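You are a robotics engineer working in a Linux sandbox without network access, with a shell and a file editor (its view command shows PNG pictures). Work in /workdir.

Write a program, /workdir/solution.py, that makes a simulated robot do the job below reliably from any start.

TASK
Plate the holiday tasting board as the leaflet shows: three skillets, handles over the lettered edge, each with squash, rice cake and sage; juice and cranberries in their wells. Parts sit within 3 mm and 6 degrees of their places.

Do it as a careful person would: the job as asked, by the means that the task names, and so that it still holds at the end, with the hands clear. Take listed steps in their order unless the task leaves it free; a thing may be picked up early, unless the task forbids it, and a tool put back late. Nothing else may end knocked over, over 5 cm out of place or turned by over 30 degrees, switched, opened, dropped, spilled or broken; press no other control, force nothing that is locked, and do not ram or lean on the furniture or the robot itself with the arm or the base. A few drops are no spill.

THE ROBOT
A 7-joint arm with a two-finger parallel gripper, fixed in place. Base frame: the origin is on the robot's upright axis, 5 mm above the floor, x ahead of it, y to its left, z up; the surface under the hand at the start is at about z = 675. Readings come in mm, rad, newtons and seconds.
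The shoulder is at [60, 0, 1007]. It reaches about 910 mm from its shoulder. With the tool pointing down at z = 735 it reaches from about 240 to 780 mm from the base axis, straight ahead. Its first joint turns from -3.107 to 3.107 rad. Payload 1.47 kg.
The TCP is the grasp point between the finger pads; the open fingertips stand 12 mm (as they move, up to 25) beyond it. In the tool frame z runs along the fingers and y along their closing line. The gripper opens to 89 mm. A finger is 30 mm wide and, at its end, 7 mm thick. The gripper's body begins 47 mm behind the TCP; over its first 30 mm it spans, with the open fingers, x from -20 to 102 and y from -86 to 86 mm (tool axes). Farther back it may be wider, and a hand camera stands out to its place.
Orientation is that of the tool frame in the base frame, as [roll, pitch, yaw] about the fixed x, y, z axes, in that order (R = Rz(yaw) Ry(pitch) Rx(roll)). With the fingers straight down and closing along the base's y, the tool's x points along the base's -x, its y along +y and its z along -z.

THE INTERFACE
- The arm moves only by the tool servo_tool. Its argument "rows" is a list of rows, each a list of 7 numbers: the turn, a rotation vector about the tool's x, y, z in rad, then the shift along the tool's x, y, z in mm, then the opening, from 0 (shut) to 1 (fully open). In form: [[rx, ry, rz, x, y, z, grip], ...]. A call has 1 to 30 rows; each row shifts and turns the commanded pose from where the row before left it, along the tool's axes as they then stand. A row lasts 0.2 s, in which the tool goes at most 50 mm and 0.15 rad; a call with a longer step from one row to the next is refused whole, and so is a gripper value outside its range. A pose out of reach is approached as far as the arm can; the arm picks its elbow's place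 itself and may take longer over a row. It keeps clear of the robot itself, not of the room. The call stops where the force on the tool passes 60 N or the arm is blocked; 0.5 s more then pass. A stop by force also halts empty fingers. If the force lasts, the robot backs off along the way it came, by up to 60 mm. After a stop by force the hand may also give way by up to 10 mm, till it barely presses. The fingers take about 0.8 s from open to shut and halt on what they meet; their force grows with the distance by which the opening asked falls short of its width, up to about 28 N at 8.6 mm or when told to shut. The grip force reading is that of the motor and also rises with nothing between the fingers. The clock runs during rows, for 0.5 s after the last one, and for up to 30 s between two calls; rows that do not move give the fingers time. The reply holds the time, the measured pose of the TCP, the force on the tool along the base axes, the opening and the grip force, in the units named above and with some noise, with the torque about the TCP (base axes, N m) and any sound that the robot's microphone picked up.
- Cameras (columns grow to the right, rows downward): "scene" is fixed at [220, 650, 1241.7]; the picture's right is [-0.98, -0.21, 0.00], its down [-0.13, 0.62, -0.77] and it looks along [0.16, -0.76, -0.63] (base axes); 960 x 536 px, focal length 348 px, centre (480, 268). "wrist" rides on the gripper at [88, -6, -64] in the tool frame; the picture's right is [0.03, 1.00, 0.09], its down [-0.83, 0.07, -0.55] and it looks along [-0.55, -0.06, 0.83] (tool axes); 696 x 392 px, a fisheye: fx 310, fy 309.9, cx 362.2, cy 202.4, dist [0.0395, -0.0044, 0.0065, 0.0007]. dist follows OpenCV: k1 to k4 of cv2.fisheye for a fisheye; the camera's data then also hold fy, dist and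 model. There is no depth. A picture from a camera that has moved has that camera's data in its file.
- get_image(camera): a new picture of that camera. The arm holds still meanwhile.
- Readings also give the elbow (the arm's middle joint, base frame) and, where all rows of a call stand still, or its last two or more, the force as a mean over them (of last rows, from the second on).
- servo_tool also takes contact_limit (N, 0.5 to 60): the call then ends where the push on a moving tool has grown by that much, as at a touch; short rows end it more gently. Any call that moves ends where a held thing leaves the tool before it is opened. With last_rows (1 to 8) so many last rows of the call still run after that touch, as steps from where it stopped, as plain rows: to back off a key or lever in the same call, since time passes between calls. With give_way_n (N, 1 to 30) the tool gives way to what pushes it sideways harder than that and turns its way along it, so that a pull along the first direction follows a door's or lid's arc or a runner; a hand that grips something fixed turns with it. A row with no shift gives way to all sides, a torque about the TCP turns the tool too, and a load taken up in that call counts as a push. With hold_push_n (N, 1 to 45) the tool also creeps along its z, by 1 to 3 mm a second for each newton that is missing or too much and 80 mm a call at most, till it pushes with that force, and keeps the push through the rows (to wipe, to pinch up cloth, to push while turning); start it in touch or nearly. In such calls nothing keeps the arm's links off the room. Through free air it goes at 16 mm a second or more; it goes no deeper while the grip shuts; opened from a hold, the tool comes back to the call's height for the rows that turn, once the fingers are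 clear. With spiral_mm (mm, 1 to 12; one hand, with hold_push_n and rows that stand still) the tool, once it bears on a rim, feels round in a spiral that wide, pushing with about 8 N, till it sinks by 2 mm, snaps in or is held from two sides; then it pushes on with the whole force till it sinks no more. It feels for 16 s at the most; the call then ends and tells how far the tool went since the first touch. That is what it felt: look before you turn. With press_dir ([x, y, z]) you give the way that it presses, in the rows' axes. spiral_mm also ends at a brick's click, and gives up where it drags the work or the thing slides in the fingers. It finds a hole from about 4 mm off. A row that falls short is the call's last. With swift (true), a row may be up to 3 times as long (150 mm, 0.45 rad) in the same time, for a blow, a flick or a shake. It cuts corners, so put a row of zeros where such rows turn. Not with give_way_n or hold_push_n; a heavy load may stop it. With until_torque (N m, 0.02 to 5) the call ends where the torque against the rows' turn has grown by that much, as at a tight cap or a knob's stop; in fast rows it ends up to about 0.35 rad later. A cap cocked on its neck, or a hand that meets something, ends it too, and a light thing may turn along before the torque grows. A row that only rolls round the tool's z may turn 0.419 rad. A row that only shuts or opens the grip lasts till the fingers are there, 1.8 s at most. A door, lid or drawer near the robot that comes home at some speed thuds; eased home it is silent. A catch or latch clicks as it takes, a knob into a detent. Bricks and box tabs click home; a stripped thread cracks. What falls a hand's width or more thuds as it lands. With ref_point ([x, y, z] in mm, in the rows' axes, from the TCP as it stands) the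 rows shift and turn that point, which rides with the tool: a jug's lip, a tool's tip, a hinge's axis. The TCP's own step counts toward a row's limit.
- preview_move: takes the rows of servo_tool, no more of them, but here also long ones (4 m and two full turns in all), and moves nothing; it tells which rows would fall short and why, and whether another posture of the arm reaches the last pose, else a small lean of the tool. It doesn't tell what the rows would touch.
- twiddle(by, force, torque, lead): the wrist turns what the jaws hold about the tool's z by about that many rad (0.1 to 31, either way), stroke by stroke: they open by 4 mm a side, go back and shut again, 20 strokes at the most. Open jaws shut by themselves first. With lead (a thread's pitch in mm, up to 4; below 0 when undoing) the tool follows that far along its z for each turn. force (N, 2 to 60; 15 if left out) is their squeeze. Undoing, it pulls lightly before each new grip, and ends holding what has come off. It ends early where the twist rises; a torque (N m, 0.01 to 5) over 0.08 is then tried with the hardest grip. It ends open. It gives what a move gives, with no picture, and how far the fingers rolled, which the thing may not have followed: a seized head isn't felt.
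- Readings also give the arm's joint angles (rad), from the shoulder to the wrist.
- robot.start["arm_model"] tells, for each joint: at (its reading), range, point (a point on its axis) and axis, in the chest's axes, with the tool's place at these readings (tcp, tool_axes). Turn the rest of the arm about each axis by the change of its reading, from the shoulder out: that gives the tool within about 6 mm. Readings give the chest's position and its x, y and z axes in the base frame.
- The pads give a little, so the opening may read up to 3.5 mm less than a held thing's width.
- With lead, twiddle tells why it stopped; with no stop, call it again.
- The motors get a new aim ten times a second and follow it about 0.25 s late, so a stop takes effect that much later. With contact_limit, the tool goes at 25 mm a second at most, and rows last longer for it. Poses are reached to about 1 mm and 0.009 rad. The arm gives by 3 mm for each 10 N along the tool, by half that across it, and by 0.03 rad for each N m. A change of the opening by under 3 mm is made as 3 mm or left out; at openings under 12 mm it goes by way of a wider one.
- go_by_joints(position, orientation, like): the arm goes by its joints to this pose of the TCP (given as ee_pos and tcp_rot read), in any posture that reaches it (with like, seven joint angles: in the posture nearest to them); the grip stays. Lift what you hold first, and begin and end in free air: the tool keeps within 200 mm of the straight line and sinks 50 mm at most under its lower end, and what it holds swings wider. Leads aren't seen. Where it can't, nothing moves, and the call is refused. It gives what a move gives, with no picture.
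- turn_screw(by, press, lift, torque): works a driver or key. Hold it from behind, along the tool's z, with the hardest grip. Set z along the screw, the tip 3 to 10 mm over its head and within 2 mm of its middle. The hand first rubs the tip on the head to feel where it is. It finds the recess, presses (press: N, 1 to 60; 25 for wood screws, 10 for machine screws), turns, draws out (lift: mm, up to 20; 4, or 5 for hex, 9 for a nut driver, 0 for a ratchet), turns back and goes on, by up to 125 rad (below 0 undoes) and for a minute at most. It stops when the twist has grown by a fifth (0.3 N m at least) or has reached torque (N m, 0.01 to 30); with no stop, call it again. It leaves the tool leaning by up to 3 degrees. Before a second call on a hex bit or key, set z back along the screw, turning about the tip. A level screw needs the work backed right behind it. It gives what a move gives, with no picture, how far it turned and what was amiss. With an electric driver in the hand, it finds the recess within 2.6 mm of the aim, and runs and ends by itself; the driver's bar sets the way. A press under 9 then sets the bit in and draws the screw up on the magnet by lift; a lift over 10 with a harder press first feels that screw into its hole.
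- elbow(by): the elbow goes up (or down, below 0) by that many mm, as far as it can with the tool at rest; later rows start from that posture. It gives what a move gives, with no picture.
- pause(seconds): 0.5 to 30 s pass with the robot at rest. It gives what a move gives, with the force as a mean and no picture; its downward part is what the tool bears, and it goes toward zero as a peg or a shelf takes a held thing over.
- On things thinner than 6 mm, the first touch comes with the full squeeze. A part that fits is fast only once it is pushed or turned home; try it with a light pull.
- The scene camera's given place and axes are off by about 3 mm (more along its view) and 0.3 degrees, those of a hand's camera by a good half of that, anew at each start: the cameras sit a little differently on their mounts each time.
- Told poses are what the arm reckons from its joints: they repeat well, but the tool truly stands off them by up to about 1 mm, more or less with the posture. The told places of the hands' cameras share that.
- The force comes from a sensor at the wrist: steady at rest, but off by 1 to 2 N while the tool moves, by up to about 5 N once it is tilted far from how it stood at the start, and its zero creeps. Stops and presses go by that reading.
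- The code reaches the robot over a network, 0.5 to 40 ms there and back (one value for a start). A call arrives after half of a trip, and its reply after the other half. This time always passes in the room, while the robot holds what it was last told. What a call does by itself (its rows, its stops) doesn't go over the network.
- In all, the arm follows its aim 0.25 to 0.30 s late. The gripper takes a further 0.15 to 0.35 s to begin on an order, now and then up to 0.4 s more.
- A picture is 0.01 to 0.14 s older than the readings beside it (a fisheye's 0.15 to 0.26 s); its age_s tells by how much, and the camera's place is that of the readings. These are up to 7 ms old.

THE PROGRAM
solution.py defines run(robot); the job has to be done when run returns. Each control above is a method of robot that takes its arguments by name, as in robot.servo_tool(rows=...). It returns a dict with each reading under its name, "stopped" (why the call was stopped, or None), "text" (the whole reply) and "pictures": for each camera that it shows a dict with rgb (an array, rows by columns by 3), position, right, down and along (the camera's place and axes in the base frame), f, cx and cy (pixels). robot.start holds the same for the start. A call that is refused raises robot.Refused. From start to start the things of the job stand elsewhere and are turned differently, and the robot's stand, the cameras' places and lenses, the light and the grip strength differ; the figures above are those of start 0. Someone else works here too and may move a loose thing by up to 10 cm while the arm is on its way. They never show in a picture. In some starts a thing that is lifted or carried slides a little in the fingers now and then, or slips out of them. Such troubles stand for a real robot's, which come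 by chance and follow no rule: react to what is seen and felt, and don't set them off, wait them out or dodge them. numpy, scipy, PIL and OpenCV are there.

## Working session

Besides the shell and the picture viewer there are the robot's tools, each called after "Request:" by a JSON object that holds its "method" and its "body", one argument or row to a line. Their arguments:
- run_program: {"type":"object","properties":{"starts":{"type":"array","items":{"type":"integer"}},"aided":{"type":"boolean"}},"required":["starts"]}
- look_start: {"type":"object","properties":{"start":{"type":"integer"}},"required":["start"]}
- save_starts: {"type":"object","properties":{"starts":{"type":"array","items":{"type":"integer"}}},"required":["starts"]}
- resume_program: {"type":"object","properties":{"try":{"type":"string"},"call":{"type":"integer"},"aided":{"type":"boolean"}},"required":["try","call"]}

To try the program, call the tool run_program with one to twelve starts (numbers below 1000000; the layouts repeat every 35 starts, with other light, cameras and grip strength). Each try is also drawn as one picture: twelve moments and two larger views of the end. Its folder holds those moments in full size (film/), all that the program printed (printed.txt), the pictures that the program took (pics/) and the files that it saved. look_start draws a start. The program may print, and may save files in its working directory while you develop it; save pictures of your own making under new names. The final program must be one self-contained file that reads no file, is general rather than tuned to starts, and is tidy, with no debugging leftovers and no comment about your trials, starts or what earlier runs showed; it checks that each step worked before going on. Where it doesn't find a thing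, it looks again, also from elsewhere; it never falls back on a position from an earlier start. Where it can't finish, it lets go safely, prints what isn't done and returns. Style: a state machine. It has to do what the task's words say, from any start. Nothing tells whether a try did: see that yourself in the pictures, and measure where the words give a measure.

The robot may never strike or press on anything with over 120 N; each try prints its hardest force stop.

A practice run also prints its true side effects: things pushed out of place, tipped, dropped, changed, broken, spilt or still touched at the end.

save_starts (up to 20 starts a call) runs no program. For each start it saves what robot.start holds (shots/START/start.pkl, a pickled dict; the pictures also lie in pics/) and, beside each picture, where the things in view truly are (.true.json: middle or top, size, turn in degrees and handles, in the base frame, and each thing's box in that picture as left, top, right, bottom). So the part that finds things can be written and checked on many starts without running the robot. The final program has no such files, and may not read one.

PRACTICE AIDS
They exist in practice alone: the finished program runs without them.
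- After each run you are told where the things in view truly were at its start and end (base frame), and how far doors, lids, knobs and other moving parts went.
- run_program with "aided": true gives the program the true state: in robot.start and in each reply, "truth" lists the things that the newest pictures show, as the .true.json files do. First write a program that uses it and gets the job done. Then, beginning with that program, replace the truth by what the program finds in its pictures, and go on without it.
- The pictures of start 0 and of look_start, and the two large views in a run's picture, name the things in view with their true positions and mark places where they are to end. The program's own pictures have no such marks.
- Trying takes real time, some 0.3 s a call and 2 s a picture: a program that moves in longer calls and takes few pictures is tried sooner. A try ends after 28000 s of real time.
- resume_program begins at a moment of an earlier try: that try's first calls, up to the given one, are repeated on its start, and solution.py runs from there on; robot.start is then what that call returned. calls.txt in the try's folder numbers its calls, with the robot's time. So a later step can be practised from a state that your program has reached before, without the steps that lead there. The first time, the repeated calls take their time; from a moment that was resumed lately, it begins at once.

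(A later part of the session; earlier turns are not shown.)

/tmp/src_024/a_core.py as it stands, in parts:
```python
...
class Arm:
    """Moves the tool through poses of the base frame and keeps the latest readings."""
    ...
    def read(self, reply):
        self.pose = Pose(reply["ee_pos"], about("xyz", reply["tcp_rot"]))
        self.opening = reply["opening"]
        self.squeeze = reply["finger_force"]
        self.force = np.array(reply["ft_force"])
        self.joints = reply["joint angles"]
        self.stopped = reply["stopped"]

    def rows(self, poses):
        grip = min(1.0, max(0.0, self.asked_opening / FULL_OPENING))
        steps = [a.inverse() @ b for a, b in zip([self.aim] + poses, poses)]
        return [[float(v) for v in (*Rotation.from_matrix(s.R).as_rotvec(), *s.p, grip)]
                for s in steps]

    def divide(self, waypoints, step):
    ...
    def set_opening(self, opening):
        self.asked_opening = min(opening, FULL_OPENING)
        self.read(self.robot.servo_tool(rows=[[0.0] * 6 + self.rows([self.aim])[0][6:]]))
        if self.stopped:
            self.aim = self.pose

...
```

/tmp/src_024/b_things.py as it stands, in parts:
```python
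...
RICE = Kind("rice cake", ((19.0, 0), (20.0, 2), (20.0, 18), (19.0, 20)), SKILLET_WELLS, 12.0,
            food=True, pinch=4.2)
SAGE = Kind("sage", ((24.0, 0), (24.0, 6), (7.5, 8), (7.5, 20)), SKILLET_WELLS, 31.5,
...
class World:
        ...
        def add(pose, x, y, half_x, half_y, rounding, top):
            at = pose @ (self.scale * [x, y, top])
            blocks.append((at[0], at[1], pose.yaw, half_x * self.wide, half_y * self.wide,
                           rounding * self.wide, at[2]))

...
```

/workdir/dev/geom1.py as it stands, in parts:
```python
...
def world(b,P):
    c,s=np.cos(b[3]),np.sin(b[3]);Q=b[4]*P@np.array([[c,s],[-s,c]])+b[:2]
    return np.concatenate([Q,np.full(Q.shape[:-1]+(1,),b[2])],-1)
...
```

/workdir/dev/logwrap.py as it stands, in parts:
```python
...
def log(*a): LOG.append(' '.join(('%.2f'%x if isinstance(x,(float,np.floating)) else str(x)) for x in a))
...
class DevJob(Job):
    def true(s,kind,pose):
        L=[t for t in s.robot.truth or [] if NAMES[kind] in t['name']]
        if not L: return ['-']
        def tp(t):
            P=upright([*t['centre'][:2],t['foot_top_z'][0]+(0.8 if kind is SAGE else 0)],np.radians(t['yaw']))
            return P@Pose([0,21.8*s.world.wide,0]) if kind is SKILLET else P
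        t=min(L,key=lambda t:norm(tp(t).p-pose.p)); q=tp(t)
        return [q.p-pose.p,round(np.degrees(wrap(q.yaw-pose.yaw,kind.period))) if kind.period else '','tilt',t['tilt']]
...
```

Request:
{"method": "run_program", "body": {
  "starts": [35,36,37,38,40,41,42,43,44,45,46,47],
  "aided": true
}}

```text
start 35: the program ran to its end; ended at 769 s after 536 calls; force stops 0; side effects: none; picture: runs/025_start35/film.png
truly, at the start (base frame, mm): tasting board middle [550.0, 43.0, 686.0], turned 4.0 degrees; mini skillet middle [447.0, -200.0, 686.0], turned -4.0 degrees; small juice bottle middle [490.0, -288.0, 718.0], turned 100.0 degrees; squash slice middle [431.0, 231.0, 686.0], turned 158.0 degrees; rice cake middle [444.0, 293.0, 688.0], turned -74.0 degrees; sage tip middle [429.0, 372.0, 688.0], turned -42.0 degrees; mini skillet middle [581.0, -206.0, 686.0], turned 2.0 degrees; small juice bottle middle [492.0, -362.0, 718.0], turned -1.0 degrees; squash slice middle [532.0, 252.0, 686.0], turned 39.0 degrees; rice cake middle [500.0, 307.0, 688.0], turned -29.0 degrees; sage tip middle [514.0, 384.0, 688.0], turned -34.0 degrees; mini skillet middle [733.0, -203.0, 686.0], turned -84.0 degrees; small juice bottle middle [766.0, -280.0, 718.0], turned -121.0 degrees; squash slice middle [637.0, 236.0, 686.0], turned 77.0 degrees; rice cake middle [586.0, 335.0, 688.0], turned -52.0 degrees; sage tip middle [599.0, 396.0, 688.0], turned -26.0 degrees
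truly, at the end (base frame, mm): tasting board middle [550.0, 43.0, 686.0], turned 4.0 degrees; mini skillet middle [452.0, -14.0, 700.0], turned 5.0 degrees; small juice bottle middle [547.0, 98.0, 732.0], turned 104.0 degrees; squash slice middle [451.0, 8.0, 701.0], turned 162.0 degrees; rice cake middle [451.0, 7.0, 719.0], turned -84.0 degrees; sage tip middle [452.0, 7.0, 738.0], turned 4.0 degrees; mini skillet middle [555.0, -8.0, 700.0], turned 5.0 degrees; small juice bottle middle [486.0, 95.0, 732.0], turned 2.0 degrees; squash slice middle [553.0, 15.0, 701.0], turned 7.0 degrees; rice cake middle [552.0, 14.0, 719.0], turned -40.0 degrees; sage tip middle [552.0, 15.0, 738.0], turned 4.0 degrees; mini skillet middle [655.0, 1.0, 700.0], turned 3.0 degrees; small juice bottle middle [425.0, 89.0, 732.0], turned -116.0 degrees; squash slice middle [654.0, 23.0, 701.0], turned 81.0 degrees; rice cake middle [654.0, 22.0, 719.0], turned -63.0 degrees; sage tip middle [655.0, 22.0, 738.0], turned 4.0 degrees
GRASP: the skillet does not stay level when held by its handle
The board is plated.

start 36: the program ran to its end; ended at 683 s after 473 calls; force stops 0; side effects: none; picture: runs/025_start36/film.png
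truly, at the start (base frame, mm): tasting board middle [449.0, -144.0, 674.0], turned -4.0 degrees; mini skillet middle [319.0, -320.0, 674.0], turned 5.0 degrees; small juice bottle middle [280.0, -423.0, 704.0], turned 24.0 degrees; squash slice middle [381.0, 61.0, 675.0], turned 121.0 degrees; rice cake middle [382.0, 142.0, 677.0], turned -21.0 degrees; sage tip middle [406.0, 210.0, 676.0], turned -63.0 degrees; mini skillet middle [431.0, -343.0, 674.0], turned 7.0 degrees; small juice bottle middle [412.0, -526.0, 704.0], turned -25.0 degrees; squash slice middle [460.0, 63.0, 675.0], turned 42.0 degrees; rice cake middle [450.0, 135.0, 677.0], turned 137.0 degrees; sage tip middle [484.0, 192.0, 676.0], turned -55.0 degrees; mini skillet middle [542.0, -337.0, 674.0], turned -13.0 degrees; small juice bottle middle [667.0, -415.0, 704.0], turned 162.0 degrees; squash slice middle [538.0, 36.0, 675.0], turned -143.0 degrees; rice cake middle [522.0, 101.0, 677.0], turned 177.0 degrees; sage tip middle [561.0, 174.0, 676.0], turned -47.0 degrees
truly, at the end (base frame, mm): tasting board middle [449.0, -144.0, 674.0], turned -4.0 degrees; mini skillet middle [336.0, -191.0, 687.0], turned -4.0 degrees; small juice bottle middle [453.0, -86.0, 717.0], turned 35.0 degrees; squash slice middle [338.0, -166.0, 688.0], turned 133.0 degrees; rice cake middle [338.0, -167.0, 705.0], turned -26.0 degrees; sage tip middle [339.0, -167.0, 723.0], turned -4.0 degrees; mini skillet middle [445.0, -198.0, 687.0], turned -4.0 degrees; small juice bottle middle [387.0, -80.0, 717.0], turned -13.0 degrees; squash slice middle [448.0, -175.0, 688.0], turned 38.0 degrees; rice cake middle [447.0, -175.0, 705.0], turned 133.0 degrees; sage tip middle [447.0, -175.0, 723.0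], turned -4.0 degrees; mini skillet middle [554.0, -207.0, 687.0], turned -4.0 degrees; small juice bottle middle [323.0, -75.0, 717.0], turned 128.0 degrees; squash slice middle [555.0, -183.0, 688.0], turned -146.0 degrees; rice cake middle [556.0, -183.0, 705.0], turned 172.0 degrees; sage tip middle [555.0, -183.0, 723.0], turned -4.0 degrees
The board is plated.

start 37: the program ran to its end; ended at 700 s after 477 calls; force stops 0; side effects: none; picture: runs/025_start37/film.png
truly, at the start (base frame, mm): tasting board middle [582.0, -128.0, 713.0], turned 175.0 degrees; mini skillet middle [410.0, -370.0, 713.0], turned -48.0 degrees; small juice bottle middle [505.0, -652.0, 744.0], turned -18.0 degrees; squash slice middle [495.0, 95.0, 713.0], turned -79.0 degrees; rice cake middle [527.0, 182.0, 715.0], turned -161.0 degrees; sage tip middle [555.0, 260.0, 715.0], turned -68.0 degrees; mini skillet middle [540.0, -413.0, 713.0], turned -23.0 degrees; small juice bottle middle [526.0, -549.0, 744.0], turned 152.0 degrees; squash slice middle [580.0, 79.0, 713.0], turned 42.0 degrees; rice cake middle [619.0, 141.0, 715.0], turned -14.0 degrees; sage tip middle [637.0, 234.0, 715.0], turned -60.0 degrees; mini skillet middle [665.0, -401.0, 713.0], turned 172.0 degrees; small juice bottle middle [411.0, -554.0, 744.0], turned 28.0 degrees; squash slice middle [651.0, 67.0, 713.0], turned 9.0 degrees; rice cake middle [696.0, 112.0, 715.0], turned -175.0 degrees; sage tip middle [718.0, 207.0, 715.0], turned -52.0 degrees
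truly, at the end (base frame, mm): tasting board middle [582.0, -128.0, 713.0], turned 175.0 degrees; mini skillet middle [696.0, -85.0, 726.0], turned 174.0 degrees; small juice bottle middle [708.0, -201.0, 758.0], turned -8.0 degrees; squash slice middle [694.0, -107.0, 727.0], turned -69.0 degrees; rice cake middle [694.0, -109.0, 745.0], turned -167.0 degrees; sage tip middle [694.0, -108.0, 764.0], turned -6.0 degrees; mini skillet middle [585.0, -73.0, 726.0], turned 177.0 degrees; small juice bottle middle [642.0, -195.0, 758.0], turned 162.0 degrees; squash slice middle [584.0, -97.0, 727.0], turned 66.0 degrees; rice cake middle [584.0, -98.0, 745.0], turned -15.0 degrees; sage tip middle [584.0, -98.0, 764.0], turned -6.0 degrees; mini skillet middle [477.0, -64.0, 726.0], turned 175.0 degrees; small juice bottle middle [576.0, -189.0, 758.0], turned 37.0 degrees; squash slice middle [475.0, -89.0, 727.0], turned 19.0 degrees; rice cake middle [476.0, -88.0, 745.0], turned 180.0 degrees; sage tip middle [474.0, -88.0, 764.0], turned -6.0 degrees
GRASP: the skillet does not stay level when held by its handle
The board is plated.

start 38: the program ran to its end; ended at 700 s after 485 calls; force stops 0; side effects: none; picture: runs/025_start38/film.png
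truly, at the start (base frame, mm): tasting board middle [487.0, -75.0, 676.0], turned 9.0 degrees; mini skillet middle [330.0, -379.0, 676.0], turned 29.0 degrees; small juice bottle middle [415.0, -481.0, 705.0], turned 105.0 degrees; squash slice middle [500.0, 205.0, 677.0], turned -180.0 degrees; rice cake middle [515.0, 276.0, 679.0], turned -117.0 degrees; sage tip middle [539.0, 365.0, 678.0], turned -67.0 degrees; mini skillet middle [452.0, -328.0, 676.0], turned -1.0 degrees; small juice bottle middle [727.0, -447.0, 705.0], turned -40.0 degrees; squash slice middle [574.0, 192.0, 677.0], turned 166.0 degrees; rice cake middle [598.0, 248.0, 679.0], turned -69.0 degrees; sage tip middle [612.0, 342.0, 678.0], turned -59.0 degrees; mini skillet middle [581.0, -335.0, 676.0], turned 1.0 degrees; small juice bottle middle [507.0, -420.0, 705.0], turned 5.0 degrees; squash slice middle [634.0, 180.0, 677.0], turned 141.0 degrees; rice cake middle [652.0, 255.0, 679.0], turned -74.0 degrees; sage tip middle [685.0, 320.0, 678.0], turned -51.0 degrees
truly, at the end (base frame, mm): tasting board middle [487.0, -75.0, 676.0], turned 9.0 degrees; mini skillet middle [600.0, -109.0, 689.0], turned 10.0 degrees; small juice bottle middle [478.0, -19.0, 718.0], turned 117.0 degrees; squash slice middle [389.0, -121.0, 690.0], turned 175.0 degrees; rice cake middle [389.0, -121.0, 706.0], turned -123.0 degrees; sage tip middle [389.0, -121.0, 724.0], turned 10.0 degrees; mini skillet middle [393.0, -144.0, 689.0], turned 9.0 degrees; small juice bottle middle [354.0, -38.0, 718.0], turned -90.0 degrees; squash slice middle [596.0, -87.0, 690.0], turned 160.0 degrees; rice cake middle [493.0, -104.0, 706.0], turned -72.0 degrees; sage tip middle [492.0, -104.0, 724.0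], turned 9.0 degrees; mini skillet middle [496.0, -127.0, 689.0], turned 10.0 degrees; small juice bottle middle [416.0, -28.0, 718.0], turned 15.0 degrees; squash slice middle [493.0, -104.0, 690.0], turned 121.0 degrees; rice cake middle [596.0, -86.0, 706.0], turned -79.0 degrees; sage tip middle [596.0, -86.0, 724.0], turned 9.0 degrees
The board is plated.

start 40: the program ran to its end; ended at 743 s after 511 calls; force stops 0; side effects: none; picture: runs/025_start40/film.png
truly, at the start (base frame, mm): tasting board middle [531.0, -6.0, 811.0], turned 84.0 degrees; mini skillet middle [279.0, -263.0, 811.0], turned -6.0 degrees; small juice bottle middle [309.0, -60.0, 846.0], turned -72.0 degrees; squash slice middle [465.0, 341.0, 811.0], turned -42.0 degrees; rice cake middle [485.0, 415.0, 813.0], turned -124.0 degrees; sage tip middle [537.0, 495.0, 813.0], turned -72.0 degrees; mini skillet middle [390.0, -297.0, 811.0], turned -23.0 degrees; small juice bottle middle [427.0, -427.0, 846.0], turned -27.0 degrees; squash slice middle [546.0, 305.0, 811.0], turned 43.0 degrees; rice cake middle [566.0, 389.0, 813.0], turned -144.0 degrees; sage tip middle [618.0, 463.0, 813.0], turned -64.0 degrees; mini skillet middle [519.0, -307.0, 811.0], turned -10.0 degrees; small juice bottle middle [394.0, -536.0, 846.0], turned 167.0 degrees; squash slice middle [621.0, 257.0, 811.0], turned 68.0 degrees; rice cake middle [660.0, 330.0, 813.0], turned -57.0 degrees; sage tip middle [700.0, 431.0, 813.0], turned -56.0 degrees
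truly, at the end (base frame, mm): tasting board middle [531.0, -6.0, 811.0], turned 84.0 degrees; mini skillet middle [575.0, -127.0, 826.0], turned 83.0 degrees; small juice bottle middle [462.0, -68.0, 861.0], turned -65.0 degrees; squash slice middle [551.0, -124.0, 827.0], turned -49.0 degrees; rice cake middle [551.0, -124.0, 847.0], turned -130.0 degrees; sage tip middle [551.0, -125.0, 868.0], turned -97.0 degrees; mini skillet middle [587.0, -13.0, 826.0], turned 85.0 degrees; small juice bottle middle [470.0, 0.0, 861.0], turned -19.0 degrees; squash slice middle [561.0, -10.0, 827.0], turned 36.0 degrees; rice cake middle [562.0, -10.0, 847.0], turned -150.0 degrees; sage tip middle [562.0, -10.0, 868.0], turned -97.0 degrees; mini skillet middle [600.0, 103.0, 826.0], turned 83.0 degrees; small juice bottle middle [454.0, -136.0, 861.0], turned 175.0 degrees; squash slice middle [575.0, 105.0, 827.0], turned 62.0 degrees; rice cake middle [575.0, 105.0, 847.0], turned -62.0 degrees; sage tip middle [575.0, 106.0, 868.0], turned -96.0 degrees
GRASP: the skillet does not stay level when held by its handle
GRASP: the cranberry pot is not under the fingers
The board is plated.

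start 41: the program ran to its end; ended at 903 s after 641 calls; force stops 0; side effects: none; picture: runs/025_start41/film.png
truly, at the start (base frame, mm): tasting board middle [253.0, 389.0, 844.0], turned 33.0 degrees; mini skillet middle [490.0, 41.0, 844.0], turned 149.0 degrees; small juice bottle middle [541.0, -107.0, 876.0], turned -85.0 degrees; squash slice middle [68.0, 484.0, 845.0], turned -110.0 degrees; rice cake middle [11.0, 554.0, 847.0], turned 57.0 degrees; sage tip middle [-29.0, 617.0, 846.0], turned -10.0 degrees; mini skillet middle [412.0, 164.0, 844.0], turned 131.0 degrees; small juice bottle middle [293.0, 140.0, 876.0], turned -62.0 degrees; squash slice middle [129.0, 571.0, 845.0], turned 174.0 degrees; rice cake middle [68.0, 605.0, 847.0], turned 40.0 degrees; sage tip middle [36.0, 672.0, 846.0], turned -2.0 degrees; mini skillet middle [665.0, 325.0, 844.0], turned -129.0 degrees; small juice bottle middle [690.0, 170.0, 876.0], turned -27.0 degrees; squash slice middle [210.0, 620.0, 845.0], turned -32.0 degrees; rice cake middle [137.0, 662.0, 847.0], turned 143.0 degrees; sage tip middle [102.0, 727.0, 846.0], turned 6.0 degrees
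truly, at the end (base frame, mm): tasting board middle [253.0, 389.0, 844.0], turned 33.0 degrees; mini skillet middle [187.0, 278.0, 858.0], turned 34.0 degrees; small juice bottle middle [159.0, 404.0, 891.0], turned -81.0 degrees; squash slice middle [173.0, 300.0, 859.0], turned -101.0 degrees; rice cake middle [172.0, 299.0, 877.0], turned 46.0 degrees; sage tip middle [172.0, 299.0, 897.0], turned 33.0 degrees; mini skillet middle [284.0, 343.0, 858.0], turned 33.0 degrees; small juice bottle middle [218.0, 442.0, 891.0], turned -59.0 degrees; squash slice middle [270.0, 363.0, 859.0], turned -164.0 degrees; rice cake middle [270.0, 363.0, 877.0], turned 28.0 degrees; sage tip middle [270.0, 363.0, 897.0], turned 34.0 degrees; mini skillet middle [381.0, 406.0, 858.0], turned 33.0 degrees; small juice bottle middle [101.0, 366.0, 891.0], turned -23.0 degrees; squash slice middle [367.0, 427.0, 859.0], turned -55.0 degrees; rice cake middle [367.0, 428.0, 877.0], turned 131.0 degrees; sage tip middle [368.0, 428.0, 897.0], turned 33.0 degrees
GRASP: the skillet is not under the fingers
The board is plated.

start 42: the program ran to its end; ended at 710 s after 503 calls; force stops 0; side effects: none; picture: runs/025_start42/film.png
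truly, at the start (base frame, mm): tasting board middle [579.0, -120.0, 761.0], turned -88.0 degrees; mini skillet middle [512.0, -589.0, 761.0], turned -2.0 degrees; small juice bottle middle [517.0, -471.0, 790.0], turned 74.0 degrees; squash slice middle [523.0, 141.0, 762.0], turned -77.0 degrees; rice cake middle [516.0, 225.0, 764.0], turned 46.0 degrees; sage tip middle [537.0, 298.0, 764.0], turned -49.0 degrees; mini skillet middle [382.0, -227.0, 761.0], turned -15.0 degrees; small juice bottle middle [700.0, -443.0, 790.0], turned -38.0 degrees; squash slice middle [605.0, 160.0, 762.0], turned 173.0 degrees; rice cake middle [598.0, 240.0, 764.0], turned 118.0 degrees; sage tip middle [614.0, 300.0, 764.0], turned -41.0 degrees; mini skillet middle [534.0, -377.0, 761.0], turned -109.0 degrees; small juice bottle middle [406.0, -504.0, 790.0], turned 180.0 degrees; squash slice middle [707.0, 150.0, 762.0], turned 133.0 degrees; rice cake middle [662.0, 224.0, 764.0], turned 102.0 degrees; sage tip middle [690.0, 301.0, 764.0], turned -33.0 degrees
truly, at the end (base frame, mm): tasting board middle [579.0, -120.0, 761.0], turned -88.0 degrees; mini skillet middle [527.0, -233.0, 774.0], turned -89.0 degrees; small juice bottle middle [639.0, -51.0, 802.0], turned 75.0 degrees; squash slice middle [547.0, -8.0, 775.0], turned -75.0 degrees; rice cake middle [547.0, -9.0, 791.0], turned 48.0 degrees; sage tip middle [546.0, -10.0, 808.0], turned -88.0 degrees; mini skillet middle [522.0, -9.0, 774.0], turned -89.0 degrees; small juice bottle middle [637.0, 17.0, 802.0], turned -36.0 degrees; squash slice middle [549.0, -121.0, 775.0], turned 175.0 degrees; rice cake middle [550.0, -121.0, 791.0], turned 119.0 degrees; sage tip middle [548.0, -121.0, 808.0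], turned -88.0 degrees; mini skillet middle [526.0, -122.0, 774.0], turned -88.0 degrees; small juice bottle middle [642.0, -119.0, 802.0], turned -179.0 degrees; squash slice middle [552.0, -232.0, 775.0], turned 135.0 degrees; rice cake middle [552.0, -234.0, 791.0], turned 104.0 degrees; sage tip middle [552.0, -234.0, 808.0], turned -88.0 degrees
The board is plated.

start 43: the program ran to its end; ended at 740 s after 489 calls; force stops 0; side effects: none; picture: runs/025_start43/film.png
truly, at the start (base frame, mm): tasting board middle [567.0, 163.0, 823.0], turned -84.0 degrees; mini skillet middle [361.0, -11.0, 823.0], turned -141.0 degrees; small juice bottle middle [441.0, -176.0, 855.0], turned 149.0 degrees; squash slice middle [296.0, 450.0, 824.0], turned -25.0 degrees; rice cake middle [337.0, 505.0, 826.0], turned -154.0 degrees; sage tip middle [337.0, 613.0, 826.0], turned -55.0 degrees; mini skillet middle [542.0, -124.0, 823.0], turned 28.0 degrees; small juice bottle middle [614.0, -331.0, 855.0], turned -25.0 degrees; squash slice middle [403.0, 433.0, 824.0], turned -154.0 degrees; rice cake middle [427.0, 497.0, 826.0], turned 167.0 degrees; sage tip middle [430.0, 605.0, 826.0], turned -47.0 degrees; mini skillet middle [676.0, -103.0, 823.0], turned -9.0 degrees; small juice bottle middle [625.0, -221.0, 855.0], turned -51.0 degrees; squash slice middle [497.0, 424.0, 824.0], turned 42.0 degrees; rice cake middle [523.0, 490.0, 826.0], turned 112.0 degrees; sage tip middle [523.0, 596.0, 826.0], turned -39.0 degrees
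truly, at the end (base frame, mm): tasting board middle [567.0, 163.0, 823.0], turned -84.0 degrees; mini skillet middle [499.0, 271.0, 837.0], turned -83.0 degrees; small juice bottle middle [629.0, 169.0, 869.0], turned 156.0 degrees; squash slice middle [524.0, 274.0, 838.0], turned -49.0 degrees; rice cake middle [525.0, 274.0, 856.0], turned -162.0 degrees; sage tip middle [525.0, 273.0, 876.0], turned -84.0 degrees; mini skillet middle [511.0, 157.0, 837.0], turned -83.0 degrees; small juice bottle middle [614.0, 307.0, 869.0], turned -19.0 degrees; squash slice middle [537.0, 160.0, 838.0], turned -163.0 degrees; rice cake middle [536.0, 159.0, 856.0], turned 158.0 degrees; sage tip middle [536.0, 159.0, 876.0], turned -84.0 degrees; mini skillet middle [524.0, 43.0, 837.0], turned -85.0 degrees; small juice bottle middle [622.0, 238.0, 869.0], turned -45.0 degrees; squash slice middle [549.0, 45.0, 838.0], turned 19.0 degrees; rice cake middle [549.0, 45.0, 856.0], turned 103.0 degrees; sage tip middle [549.0, 44.0, 876.0], turned -84.0 degrees
GRASP: the skillet does not stay level when held by its handle
The board is plated.

start 44: the program ran to its end; ended at 706 s after 515 calls; force stops 0; side effects: none; picture: runs/025_start44/film.png
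truly, at the start (base frame, mm): tasting board middle [528.0, 102.0, 741.0], turned -78.0 degrees; mini skillet middle [361.0, 72.0, 741.0], turned -8.0 degrees; small juice bottle middle [380.0, -222.0, 770.0], turned -108.0 degrees; squash slice middle [464.0, 348.0, 742.0], turned -45.0 degrees; rice cake middle [416.0, 427.0, 744.0], turned 131.0 degrees; sage tip middle [433.0, 501.0, 744.0], turned -44.0 degrees; mini skillet middle [475.0, -151.0, 741.0], turned -17.0 degrees; small juice bottle middle [683.0, -282.0, 770.0], turned 20.0 degrees; squash slice middle [535.0, 339.0, 742.0], turned -159.0 degrees; rice cake middle [544.0, 436.0, 744.0], turned -135.0 degrees; sage tip middle [519.0, 509.0, 744.0], turned -36.0 degrees; mini skillet middle [573.0, -193.0, 741.0], turned -12.0 degrees; small juice bottle middle [356.0, -124.0, 770.0], turned -120.0 degrees; squash slice middle [610.0, 387.0, 742.0], turned -29.0 degrees; rice cake middle [602.0, 468.0, 744.0], turned 106.0 degrees; sage tip middle [604.0, 518.0, 744.0], turned -28.0 degrees
truly, at the end (base frame, mm): tasting board middle [528.0, 102.0, 741.0], turned -78.0 degrees; mini skillet middle [460.0, 191.0, 754.0], turned -78.0 degrees; small juice bottle middle [569.0, 172.0, 783.0], turned -97.0 degrees; squash slice middle [482.0, 196.0, 755.0], turned -48.0 degrees; rice cake middle [523.0, -1.0, 771.0], turned 127.0 degrees; sage tip middle [481.0, 195.0, 789.0], turned -79.0 degrees; mini skillet middle [480.0, 92.0, 754.0], turned -78.0 degrees; small juice bottle middle [558.0, 230.0, 783.0], turned 30.0 degrees; squash slice middle [501.0, 97.0, 755.0], turned -162.0 degrees; rice cake middle [481.0, 194.0, 771.0], turned -139.0 degrees; sage tip middle [502.0, 96.0, 789.0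], turned -78.0 degrees; mini skillet middle [501.0, -6.0, 754.0], turned -79.0 degrees; small juice bottle middle [582.0, 113.0, 783.0], turned -108.0 degrees; squash slice middle [522.0, -1.0, 755.0], turned -32.0 degrees; rice cake middle [502.0, 97.0, 771.0], turned 103.0 degrees; sage tip middle [522.0, -1.0, 789.0], turned -79.0 degrees
GRASP: the rice cake was not lifted: stopped in row 1: the held thing left the tool; the commanded pose is now the measured one
SEARCH: the rice cake is not where it was
The board is plated.

start 45: the program ran to its end; ended at 680 s after 475 calls; force stops 0; side effects: none; picture: runs/025_start45/film.png
truly, at the start (base frame, mm): tasting board middle [393.0, -151.0, 778.0], turned -136.0 degrees; mini skillet middle [192.0, -372.0, 778.0], turned -1.0 degrees; small juice bottle middle [335.0, -520.0, 812.0], turned -63.0 degrees; squash slice middle [435.0, 141.0, 779.0], turned -11.0 degrees; rice cake middle [430.0, 218.0, 781.0], turned -28.0 degrees; sage tip middle [440.0, 290.0, 781.0], turned -45.0 degrees; mini skillet middle [383.0, -416.0, 778.0], turned -83.0 degrees; small juice bottle middle [403.0, -627.0, 812.0], turned 74.0 degrees; squash slice middle [533.0, 152.0, 779.0], turned -157.0 degrees; rice cake middle [513.0, 207.0, 781.0], turned -38.0 degrees; sage tip middle [529.0, 298.0, 781.0], turned -37.0 degrees; mini skillet middle [646.0, -518.0, 778.0], turned 70.0 degrees; small juice bottle middle [504.0, -582.0, 812.0], turned -47.0 degrees; squash slice middle [611.0, 143.0, 779.0], turned 36.0 degrees; rice cake middle [637.0, 217.0, 781.0], turned 108.0 degrees; sage tip middle [618.0, 306.0, 781.0], turned -29.0 degrees
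truly, at the end (base frame, mm): tasting board middle [393.0, -151.0, 778.0], turned -136.0 degrees; mini skillet middle [432.0, -40.0, 793.0], turned -135.0 degrees; small juice bottle middle [433.0, -192.0, 826.0], turned -64.0 degrees; squash slice middle [448.0, -57.0, 794.0], turned -12.0 degrees; rice cake middle [449.0, -57.0, 813.0], turned -28.0 degrees; sage tip middle [448.0, -57.0, 833.0], turned -136.0 degrees; mini skillet middle [357.0, -113.0, 793.0], turned -136.0 degrees; small juice bottle middle [479.0, -149.0, 826.0], turned 73.0 degrees; squash slice middle [374.0, -130.0, 794.0], turned -144.0 degrees; rice cake middle [374.0, -131.0, 813.0], turned -39.0 degrees; sage tip middle [373.0, -131.0, 833.0], turned -136.0 degrees; mini skillet middle [281.0, -187.0, 793.0], turned -135.0 degrees; small juice bottle middle [525.0, -104.0, 826.0], turned -47.0 degrees; squash slice middle [297.0, -204.0, 794.0], turned 36.0 degrees; rice cake middle [298.0, -204.0, 813.0], turned 108.0 degrees; sage tip middle [298.0, -205.0, 833.0], turned -136.0 degrees
The board is plated.

start 46: the program ran to its end; ended at 824 s after 576 calls; force stops 0; side effects: none; picture: runs/025_start46/film.png
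truly, at the start (base frame, mm): tasting board middle [515.0, -75.0, 671.0], turned -92.0 degrees; mini skillet middle [333.0, -276.0, 671.0], turned -7.0 degrees; small juice bottle middle [636.0, -483.0, 702.0], turned -61.0 degrees; squash slice middle [430.0, 197.0, 671.0], turned 119.0 degrees; rice cake middle [442.0, 261.0, 673.0], turned 78.0 degrees; sage tip middle [468.0, 323.0, 673.0], turned -61.0 degrees; mini skillet middle [440.0, -305.0, 671.0], turned -28.0 degrees; small juice bottle middle [346.0, -385.0, 702.0], turned -24.0 degrees; squash slice middle [535.0, 172.0, 671.0], turned 93.0 degrees; rice cake middle [526.0, 228.0, 673.0], turned 141.0 degrees; sage tip middle [547.0, 307.0, 673.0], turned -53.0 degrees; mini skillet middle [647.0, -364.0, 671.0], turned 55.0 degrees; small juice bottle middle [552.0, -313.0, 702.0], turned -106.0 degrees; squash slice middle [619.0, 141.0, 671.0], turned 38.0 degrees; rice cake middle [595.0, 240.0, 673.0], turned 65.0 degrees; sage tip middle [627.0, 292.0, 673.0], turned -45.0 degrees
truly, at the end (base frame, mm): tasting board middle [515.0, -75.0, 671.0], turned -92.0 degrees; mini skillet middle [468.0, 26.0, 684.0], turned -92.0 degrees; small juice bottle middle [575.0, 45.0, 715.0], turned -62.0 degrees; squash slice middle [485.0, -175.0, 685.0], turned 148.0 degrees; rice cake middle [492.0, 27.0, 703.0], turned 76.0 degrees; sage tip middle [491.0, 25.0, 722.0], turned -92.0 degrees; mini skillet middle [466.0, -73.0, 684.0], turned -92.0 degrees; small juice bottle middle [571.0, -78.0, 715.0], turned -26.0 degrees; squash slice middle [489.0, -74.0, 685.0], turned 46.0 degrees; rice cake middle [488.0, -74.0, 703.0], turned 139.0 degrees; sage tip middle [488.0, -75.0, 722.0], turned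 -92.0 degrees; mini skillet middle [463.0, -175.0, 684.0], turned -91.0 degrees; small juice bottle middle [573.0, -17.0, 715.0], turned -108.0 degrees; squash slice middle [492.0, 26.0, 685.0], turned 37.0 degrees; rice cake middle [485.0, -176.0, 703.0], turned 63.0 degrees; sage tip middle [485.0, -177.0, 722.0], turned -92.0 degrees
GRASP: the skillet does not stay level when held by its handle
GRASP: the squash was not lifted: stopped in row 1: the held thing left the tool; the commanded pose is now the measured one
SEARCH: the squash is not where it was
The board is plated.

start 47: the program ran to its end; ended at 710 s after 484 calls; force stops 0; side effects: none; picture: runs/025_start47/film.png
truly, at the start (base frame, mm): tasting board middle [436.0, 128.0, 674.0], turned -15.0 degrees; mini skillet middle [440.0, -159.0, 674.0], turned -14.0 degrees; small juice bottle middle [459.0, -39.0, 706.0], turned 113.0 degrees; squash slice middle [341.0, 331.0, 674.0], turned -73.0 degrees; rice cake middle [323.0, 427.0, 676.0], turned 7.0 degrees; sage tip middle [313.0, 485.0, 676.0], turned -34.0 degrees; mini skillet middle [380.0, -348.0, 674.0], turned -83.0 degrees; small juice bottle middle [567.0, -264.0, 706.0], turned -94.0 degrees; squash slice middle [412.0, 384.0, 674.0], turned -109.0 degrees; rice cake middle [396.0, 443.0, 676.0], turned -168.0 degrees; sage tip middle [393.0, 507.0, 676.0], turned -26.0 degrees; mini skillet middle [691.0, -218.0, 674.0], turned 156.0 degrees; small juice bottle middle [611.0, -295.0, 706.0], turned -109.0 degrees; squash slice middle [496.0, 374.0, 674.0], turned 9.0 degrees; rice cake middle [487.0, 454.0, 676.0], turned -41.0 degrees; sage tip middle [473.0, 529.0, 676.0], turned -18.0 degrees
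truly, at the end (base frame, mm): tasting board middle [436.0, 128.0, 674.0], turned -15.0 degrees; mini skillet middle [421.0, 77.0, 688.0], turned -16.0 degrees; small juice bottle middle [452.0, 186.0, 719.0], turned 113.0 degrees; squash slice middle [322.0, 130.0, 689.0], turned -75.0 degrees; rice cake middle [323.0, 129.0, 706.0], turned 6.0 degrees; sage tip middle [322.0, 129.0, 726.0], turned -15.0 degrees; mini skillet middle [316.0, 106.0, 688.0], turned -15.0 degrees; small juice bottle middle [388.0, 204.0, 719.0], turned -94.0 degrees; squash slice middle [428.0, 101.0, 689.0], turned -109.0 degrees; rice cake middle [429.0, 100.0, 706.0], turned -169.0 degrees; sage tip middle [428.0, 100.0, 726.0], turned -15.0 degrees; mini skillet middle [527.0, 48.0, 688.0], turned -16.0 degrees; small juice bottle middle [325.0, 221.0, 719.0], turned -110.0 degrees; squash slice middle [534.0, 72.0, 689.0], turned 9.0 degrees; rice cake middle [534.0, 71.0, 706.0], turned -41.0 degrees; sage tip middle [534.0, 71.0, 726.0], turned -15.0 degrees
GRASP: the skillet does not stay level when held by its handle
The board is plated.
```

```bash
cd /workdir; cp -r src /tmp/src_025; cd dev && python rep.py 025
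```

```text
025_start35 board [-0.5  0.5] | skil 0.9 2.0 0.8 | squa 0.1/1.0 1.0/1.4 1.0/0.4 | rice 0.9/1.0 1.2/1.4 1.1/1.0 | sage 1.4/1.0 0.2/1.0 2.0/1.0 | juic 1.0 1.4 0.7
   maxN {'squash': 3.2, 'rice': 3.5, 'sage': 3.5, 'cranberry': 1.5} redo ['R:squash 2.02', 'R:squash 2.18'] lowers 21 grasps 19 boardFalse 0 felt ['0.16', '0.16', '-0.04'] sag 11.78 cpu 37.58
025_start36 board [ 0.4 -0.1] | skil 1.6 1.0 2.3 | squa 0.3/1.8 1.6/1.4 1.7/1.0 | rice 0.8/1.0 1.2/1.0 1.6/1.0 | sage 1.1/1.0 1.2/0.0 1.7/1.0 | juic 1.4 0.8 0.7
   maxN {'squash': 3.4, 'rice': 2.7, 'sage': 4.4, 'cranberry': 2.5} redo [] lowers 16 grasps 16 boardFalse 0 felt ['0.33', '-0.17', '0.43'] sag 1.05 cpu 33.33
025_start37 board [1.8 0.3] | skil 1.1 1.7 2° 0.1 | squa 1.4/1.5 1.2/0.5 1.5/1.5 | rice 1.0/2.0 0.8/1.0 1.1/1.4 | sage 0.7/1.0 0.8/0.0 1.1/2.0 | juic 1.1 0.9 0.7
   maxN {'squash': 3.2, 'rice': 2.7, 'sage': 4.7, 'cranberry': 1.1} redo [] lowers 16 grasps 17 boardFalse 0 felt ['-0.14', '0.16', '0.26'] sag 4.74 cpu 36.14
025_start38 board [-1.  -0.4] | skil 1.7 1.6 1.2 | squa 0.8/1.0 1.4/1.3 1.2/0.1 | rice 0.8/0.0 1.4/0.0 0.8/1.0 | sage 0.8/0.0 0.7/1.0 0.8/0.0 | juic 0.6 1.1 1.5
   maxN {'squash': 2.9, 'rice': 2.8, 'sage': 4.0, 'cranberry': 2.0} redo [] lowers 16 grasps 16 boardFalse 0 felt ['0.45', '0.45', '0.35'] sag 0.57 cpu 36.23
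025_start40 board [-0.4 -0.3] | skil 0.9 1.4 1.2 | squa 1.3/0.4 1.5/1.7 0.1/1.2 | rice 1.3/0.0 0.7/1.0 0.1/0.0 | sage 1.7/1.0 0.7/0.0 1.1/1.0 | juic 1.7 1.1 0.9
   maxN {'squash': 3.8, 'rice': 3.4, 'sage': 5.8, 'cranberry': 2.4} redo [] lowers 16 grasps 18 boardFalse 0 felt ['-0.21', '-0.01', '-0.11'] sag 13.2 cpu 35.35
025_start41 board [0.6 1.4] | skil 0.4 1.5 0.6 | squa 1.7/1.4 0.9/1.0 1.0/0.5 | rice 1.6/1.4 0.9/0.0 1.8/1.0 | sage 1.6/0.0 0.9/0.0 1.7/1.0 | juic 0.1 0.8 0.9
   maxN {'squash': 3.5, 'rice': 2.5, 'sage': 2.9, 'cranberry': 2.3} redo ['R:squash 2.00', 'R:squash 2.39', 'R:squash 2.59', 'R:squash 2.25', 'R:sage 2.35'] lowers 21 grasps 22 boardFalse 0 felt ['-0.03', '-0.13', '-0.03'] sag 0.71 cpu 42.33
025_start42 board [-0.5  0.9] | skil 0.9 1.5 0.6 | squa 2.1/1.3 0.6/0.8 0.7/1.3 | rice 1.7/1.0 1.6/1.0 1.7/2.0 | sage 1.0/1.4 0.4/2.0 1.7/0.0 | juic 2.2 1.0 1.5
   maxN {'squash': 3.7, 'rice': 2.6, 'sage': 3.7, 'cranberry': 1.7} redo [] lowers 17 grasps 17 boardFalse 0 felt ['-0.32', '0.18', '-0.22'] sag 0.98 cpu 35.43
025_start43 board [-0.1  0.4] | skil 0.3 0.5 0.6 | squa 0.7/0.7 1.4/1.7 1.2/0.6 | rice 1.6/1.0 0.7/1.4 1.2/0.0 | sage 1.8/1.0 0.7/0.0 1.9/1.0 | juic 0.8 0.3 0.6
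   maxN {'squash': 3.4, 'rice': 2.8, 'sage': 2.7, 'cranberry': 1.0} redo [] lowers 16 grasps 17 boardFalse 0 felt ['-0.09', '0.11', '0.11'] sag 7.79 cpu 35.23
025_start44 board [-0.2 -0.7] | skil 1.2 0.3 1.0 | squa 2.0/1.3 0.5/0.6 0.8/0.9 | rice 0.3/2.2 1.0/1.0 1.8/1.0 | sage 0.8/1.0 1.0/1.0 0.8/1.0 | juic 0.6 0.5 0.8
   maxN {'squash': 3.1, 'rice': 15.7, 'sage': 2.9, 'cranberry': 1.8} redo [] lowers 16 grasps 17 boardFalse 0 felt ['0.18', '-0.12', '-0.02'] sag 0.37 cpu 36.40
025_start45 board [ 0.1 -0. ] | skil 0.7 1.1 1.1 | squa 0.5/1.1 1.3/1.5 0.3/1.1 | rice 0.9/1.0 1.4/1.0 0.7/1.0 | sage 0.5/1.0 0.8/1.0 1.2/1.0 | juic 0.3 1.2 1.1
   maxN {'squash': 2.6, 'rice': 2.7, 'sage': 4.8, 'cranberry': 2.0} redo [] lowers 16 grasps 16 boardFalse 0 felt ['0.00', '0.10', '0.10'] sag 0.61 cpu 33.54
025_start46 board [-0.1  0.4] | skil 1.8 0.4 0.8 | squa 1.4/2.6 1.6/1.5 1.0/0.6 | rice 1.4/1.0 0.6/1.0 1.6/1.0 | sage 1.6/2.2 1.1/1.0 2.4/1.0 | juic 1.6 1.2 1.3
   maxN {'squash': 18.7, 'rice': 4.8, 'sage': 4.7, 'cranberry': 1.6} redo ['R:sage 2.29', 'R:sage 2.74'] lowers 18 grasps 20 boardFalse 0 felt ['0.23', '0.33', '0.23'] sag 9.33 cpu 40.44
025_start47 board [0.9 0.1] | skil 1.0 0.9 0.9 | squa 2.3/1.3 2.1/1.5 2.0/1.5 | rice 1.6/1.4 1.5/1.4 1.0/1.0 | sage 1.3/1.0 1.1/1.0 1.0/0.0 | juic 0.2 0.7 0.8
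   maxN {'squash': 3.0, 'rice': 3.8, 'sage': 2.8, 'cranberry': 2.4} redo [] lowers 16 grasps 17 boardFalse 0 felt ['0.09', '-0.01', '-0.01'] sag 8.87 cpu 32.56
```

```bash
cd /workdir/dev && for r in 025_start44 025_start46 023_start9 024_start48; do echo == $r; grep -B7 -A3 "left the tool; the commanded pose is \[" ../runs/$r/log.txt | cut -c1-160; done; grep -h "^    grip" ../runs/02[345]*/log.txt | awk '$2>9 && $4>5.5' | sort -k2 -n
```

```text
== 025_start44
== 025_start46
== 023_start9
== 024_start48
    grip 9.01 22.00 27.50
    grip 9.01 22.00 27.80
    grip 9.01 22.00 27.90
    grip 9.23 10.10 5.60
    grip 10.41 11.80 5.80
    grip 33.40 36.80 11.10
    grip 34.44 30.80 15.70
    grip 40.67 38.90 20.10
    grip 46.30 47.60 10.60
    grip 46.56 47.60 18.70
    grip 53.54 54.70 7.20
```

```bash
cd /workdir/dev && for r in 025_start44 025_start46 023_start9 024_start48; do echo == $r; grep -B6 -A5 "^    stop.*left the tool" ../runs/$r/log.txt | cut -c1-140; done; grep -B4 -A8 "grip 46.30 47.60 10.6\|grip 46.56 47.60 18.7" ../runs/02[345]*/log.txt | cut -c1-170
```

```text
== 025_start44
CHOOSE call 225 shot 49 
LOOK call 225 shot 49 rice cake
    seen [415.4 427.4 734.3] true [ 0.6 -0.4  0.7]  tilt 0 r 556 cost 0.05 [-0.4  0.   0. ] [0. 0. 0.] 0
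GRASP call 228 shot 50 rice cake
    there 0.90 [-0.4 -0.3  0. ]
    grip 34.44 30.80 15.70
    stop 236 stopped in row 1: the held thing left the tool; the commanded pose is  [416.2 427.2 773.9] [-0.1  0.1 -0.6]
  !! Setback('the rice cake was not lifted: stopped in row 1: the held thing left the tool; the commanded pose is now the measured one')
SEARCH call 238 shot 51 rice cake
    find_stray ('rice cake', array([415.8, 426.9, 734.3]), 0)
CHOOSE call 245 shot 53 
LOOK call 245 shot 53 rice cake
== 025_start46
CHOOSE call 163 shot 29 
LOOK call 163 shot 29 squash
    seen [429.5 196.1 662.5] true [0.5 0.9 1.5]  tilt 0 r 418 cost 4.28 [0. 0. 0.] [0.2 0.  0. ] 0
GRASP call 166 shot 30 squash
    there 0.95 [-2. -1.  0.]
    grip 46.56 47.60 18.70
    stop 174 stopped in row 1: the held thing left the tool; the commanded pose is  [429.1 196.4 701.4] [-0.1 -0.2  0. ]
  !! Setback('the squash was not lifted: stopped in row 1: the held thing left the tool; the commanded pose is now the measured one')
SEARCH call 176 shot 31 squash
    find_stray ('squash', array([429.5, 196.6, 662.5]), 0)
CHOOSE call 183 shot 33 
LOOK call 183 shot 33 squash
== 023_start9
CHOOSE call 205 shot 50 
LOOK call 205 shot 50 rice cake
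    seen [416.  426.4 734.1] true [0.  0.6 0.9]  tilt 0 r 555 cost 0.05 [-0.1  0.   0. ] [0.3 0.  0. ] 0
GRASP call 208 shot 51 rice cake
    there 0.92 [-0.8 -0.3  0. ]
    grip 34.47 36.00 2.60
    stop 216 stopped in row 5: the held thing left the tool; the commanded pose is  [415.7 426.8 792.2] [ 0.1  0.1 -0.3]
  !! Setback('the rice cake was not lifted: stopped in row 5: the held thing left the tool; the commanded pose is now the measured one')
SEARCH call 218 shot 52 rice cake
    find_stray ('rice cake', array([415.5, 426.6, 734.1]), 0)
CHOOSE call 225 shot 54 
LOOK call 225 shot 54 rice cake
== 024_start48
    seen [672.4 185.4 756. ] true [1.6 1.6 1. ]  tilt 0 r 640 cost 0.11 [-0.6  0.   0. ] [0.3 0.  0. ] 2
GRASP call 277 shot 62 rice cake
    there 0.93 [-0.6  0.1  0. ]
    grip 40.62 42.00 2.10
    width 44.82 39.10 ask 40.62 N 20.70
CARRY call 285 shot 63 rice cake
    stop 286 stopped in row 3: the held thing left the tool; the commanded pose is  [670.  155.2 816.8] [0.3 0.3 0.1]
  !! Setback('the rice cake did not get there: stopped in row 3: the held thing left the tool; the commanded pose is now the measured one')
SEARCH call 288 shot 63 rice cake
    find_stray ('rice cake', array([672.3, 185.2, 756. ]), 0)
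CHOOSE call 295 shot 65 
LOOK call 295 shot 65 rice cake
../runs/025_start46/log.txt-LOOK call 163 shot 29 squash
../runs/025_start46/log.txt-    seen [429.5 196.1 662.5] true [0.5 0.9 1.5]  tilt 0 r 418 cost 4.28 [0. 0. 0.] [0.2 0.  0. ] 0
../runs/025_start46/log.txt-GRASP call 166 shot 30 squash
../runs/025_start46/log.txt-    there 0.95 [-2. -1.  0.]
../runs/025_start46/log.txt:    grip 46.56 47.60 18.70
../runs/025_start46/log.txt-    stop 174 stopped in row 1: the held thing left the tool; the commanded pose is  [429.1 196.4 701.4] [-0.1 -0.2  0. ]
../runs/025_start46/log.txt-  !! Setback('the squash was not lifted: stopped in row 1: the held thing left the tool; the commanded pose is now the measured one')
../runs/025_start46/log.txt-SEARCH call 176 shot 31 squash
../runs/025_start46/log.txt-    find_stray ('squash', array([429.5, 196.6, 662.5]), 0)
../runs/025_start46/log.txt-CHOOSE call 183 shot 33 
../runs/025_start46/log.txt-LOOK call 183 shot 33 squash
../runs/025_start46/log.txt-    seen [618.3 140.7 662.5] true [0.7 0.3 1.5]  tilt 0 r 576 cost 4.24 [0. 0. 0.] [0.2 0.  0. ] 0
../runs/025_start46/log.txt-GRASP call 186 shot 34 squash
../runs/025_start46/log.txt-    there 0.98 [-1.  -0.9  0. ]
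../runs/025_start46/log.txt-    grip 46.56 47.60 1.30
../runs/025_start46/log.txt:    grip 46.30 47.60 10.60
../runs/025_start46/log.txt-    width 47.66 47.60 ask 46.30 N 3.80
../runs/025_start46/log.txt-CARRY call 197 shot 35 squash
../runs/025_start46/log.txt-    measure_board [-0.  -0.6  0. ] 0.75
../runs/025_start46/log.txt-    inhand [0.2 0.2 0.7]  tilt 0 47.60 3.30
../runs/025_start46/log.txt-SET_DOWN call 199 shot 36 squash
../runs/025_start46/log.txt-    lower [ 0.6 -0.  -0.1] 3.10
../runs/025_start46/log.txt-CHECK call 203 shot 36 squash
../runs/025_start46/log.txt-    measure_board [-0.6 -0.8  0. ] 0.96
```

```bash
cd /workdir/dev && cat > t23.py <<'E'
import glob,sys,numpy as np
R={}
for d in sorted(glob.glob('../runs/'+sys.argv[1]+'_*')):
    try: L=open(d+'/log.txt').read().split('\n')
    except: continue
    full=max(float(l.split()[3]) for l in L if l.startswith('    grip'))
    for l in L:
        w=l.split()
        if l.startswith('GRASP'): kind=w[5]; G=[]
        if w[:1]==['grip']: G.append(list(map(float,w[1:])))
        if w[:1]==['width']: R.setdefault(kind,[]).append((float(w[1])-float(w[4]),float(w[2])-float(w[4]),float(w[6]),len(G),G[-1][1]-G[-1][0],G[-1][2],full))
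for k,v in R.items():
    v=np.array(v); print(k,len(v))
    for n,c in zip(('pinch','short','N','tries','short0','N0','full'),v.T): print('   ',n,np.percentile(c,[0,10,25,50,75,90,100]).round(1))
E
python t23.py '02[345]' | grep -A7 "^squash\|^rice\|^sage\|^cran"
```

```text
squash 87
    pinch [1.1 1.1 1.1 1.1 1.1 1.4 1.8]
    short [-0.4  0.7  0.9  1.1  1.3  1.5  1.6]
    N [0.1 1.6 1.9 2.5 3.1 3.5 4.5]
    tries [1. 1. 1. 1. 1. 2. 2.]
    short0 [0.5 0.7 0.9 1.1 1.3 1.5 1.6]
    N0 [ 1.2  1.7  2.   2.6  3.2  3.5 10.6]
    full [20.1 22.  26.2 28.1 28.4 28.5 28.5]
rice 80
    pinch [4.2 4.2 4.2 4.2 4.2 4.2 4.9]
    short [-1.5  0.6  0.7  0.9  1.1  1.3  1.7]
    N [ 1.   2.   2.1  2.4  2.7  2.9 20.7]
    tries [1. 1. 1. 1. 1. 1. 2.]
    short0 [-1.1  0.6  0.7  1.   1.3  1.7  9.1]
    N0 [ 1.1  1.9  2.3  2.7  3.1  3.6 11.1]
    full [20.1 22.  26.2 28.1 28.4 28.5 28.5]
sage 88
    pinch [0.8 0.8 0.8 0.8 0.8 1.1 1.4]
    short [0.6 0.7 0.9 1.  1.  1.2 1.6]
    N [1.2 1.9 2.4 3.  4.1 4.6 5.7]
    tries [1. 1. 1. 1. 1. 2. 2.]
    short0 [0.6 0.7 0.9 1.  1.  1.2 1.6]
    N0 [0.4 1.6 2.2 2.9 4.  4.7 5.8]
    full [20.1 22.  26.3 28.1 28.4 28.5 28.5]
cranberry 25
    pinch [0.5 0.7 0.9 1.1 1.2 1.4 1.7]
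    short [0.1 0.5 0.6 0.7 0.9 1.1 1.2]
    N [0.2 0.8 1.6 1.9 2.  2.4 2.6]
    tries [1. 1. 1. 2. 2. 2. 3.]
    short0 [0.1 0.5 0.6 0.7 0.9 1.1 1.2]
    N0 [0.8 1.3 1.8 2.  2.2 2.4 2.5]
    full [20.1 22.1 26.2 28.1 28.4 28.4 28.5]
```

```bash
cd /workdir && sed -i 's/food=True, pinch=4.2)/food=True, pinch=3.5)/' src/b_things.py && cat > dev/x_drop.py <<'E'

# ---- practice experiment: let things fall at a random point of the carry
import random
_mv=Arm.move; CUR={}
def _carry(s):
    p=s.part; CUR['drop']=None
    if 'rng' not in CUR: CUR['rng']=random.Random(int(s.world.board.p[0]*1000)); CUR['done']=set()
    if p not in CUR['done'] and CUR['rng'].random()<DROP_RATE.get(p.kind.name,0.3): CUR['drop']=CUR['rng'].random()
    CUR['done'].add(p)
    return _carry0(s)
_carry0=DevJob.carry; DevJob.carry=_carry
def _move(s,way,step=48.0,settle=0,touch=None):
    if CUR.get('drop') is None: return _mv(s,way,step,settle,touch)
    poses=s.divide(way,step)[:29]; k=int(CUR['drop']*len(poses)); CUR['drop']=None
    poses=(poses+poses[-1:]*3)[:k+3][:30]; rows=s.rows(poses)
    for r in rows[k:]: r[6]=min(1.0,(s.opening+10)/89)
    s.read(s.robot.servo_tool(rows=rows)); s.aim=poses[-1]; s.read(s.robot.pause(seconds=0.5)); s.set_opening(s.asked_opening); s.read(s.robot.pause(seconds=0.5))
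    s.stopped='the held thing left the tool'; log('    DROP at',k,'of',len(way),s.pose.p); return False
Arm.move=_move
def _search(s):
    r=_search0(s); log('    AFTER',s.part.kind.name,s.part.pose.p,'true',*s.true(s.part.kind,s.part.pose),'others tilted',[(t['name'],t['tilt']) for t in s.robot.truth or [] if t['tilt']>5]); return r
_search0=DevJob.search; DevJob.search=_search
DROP_RATE={}
_print=print
def print(*a):
    if 'left the tool' not in a[0] and 'SEARCH' not in a[0]: _print(*a)
E
./build.sh dev dev/x_drop.py
```

```text
1947 solution.py
```

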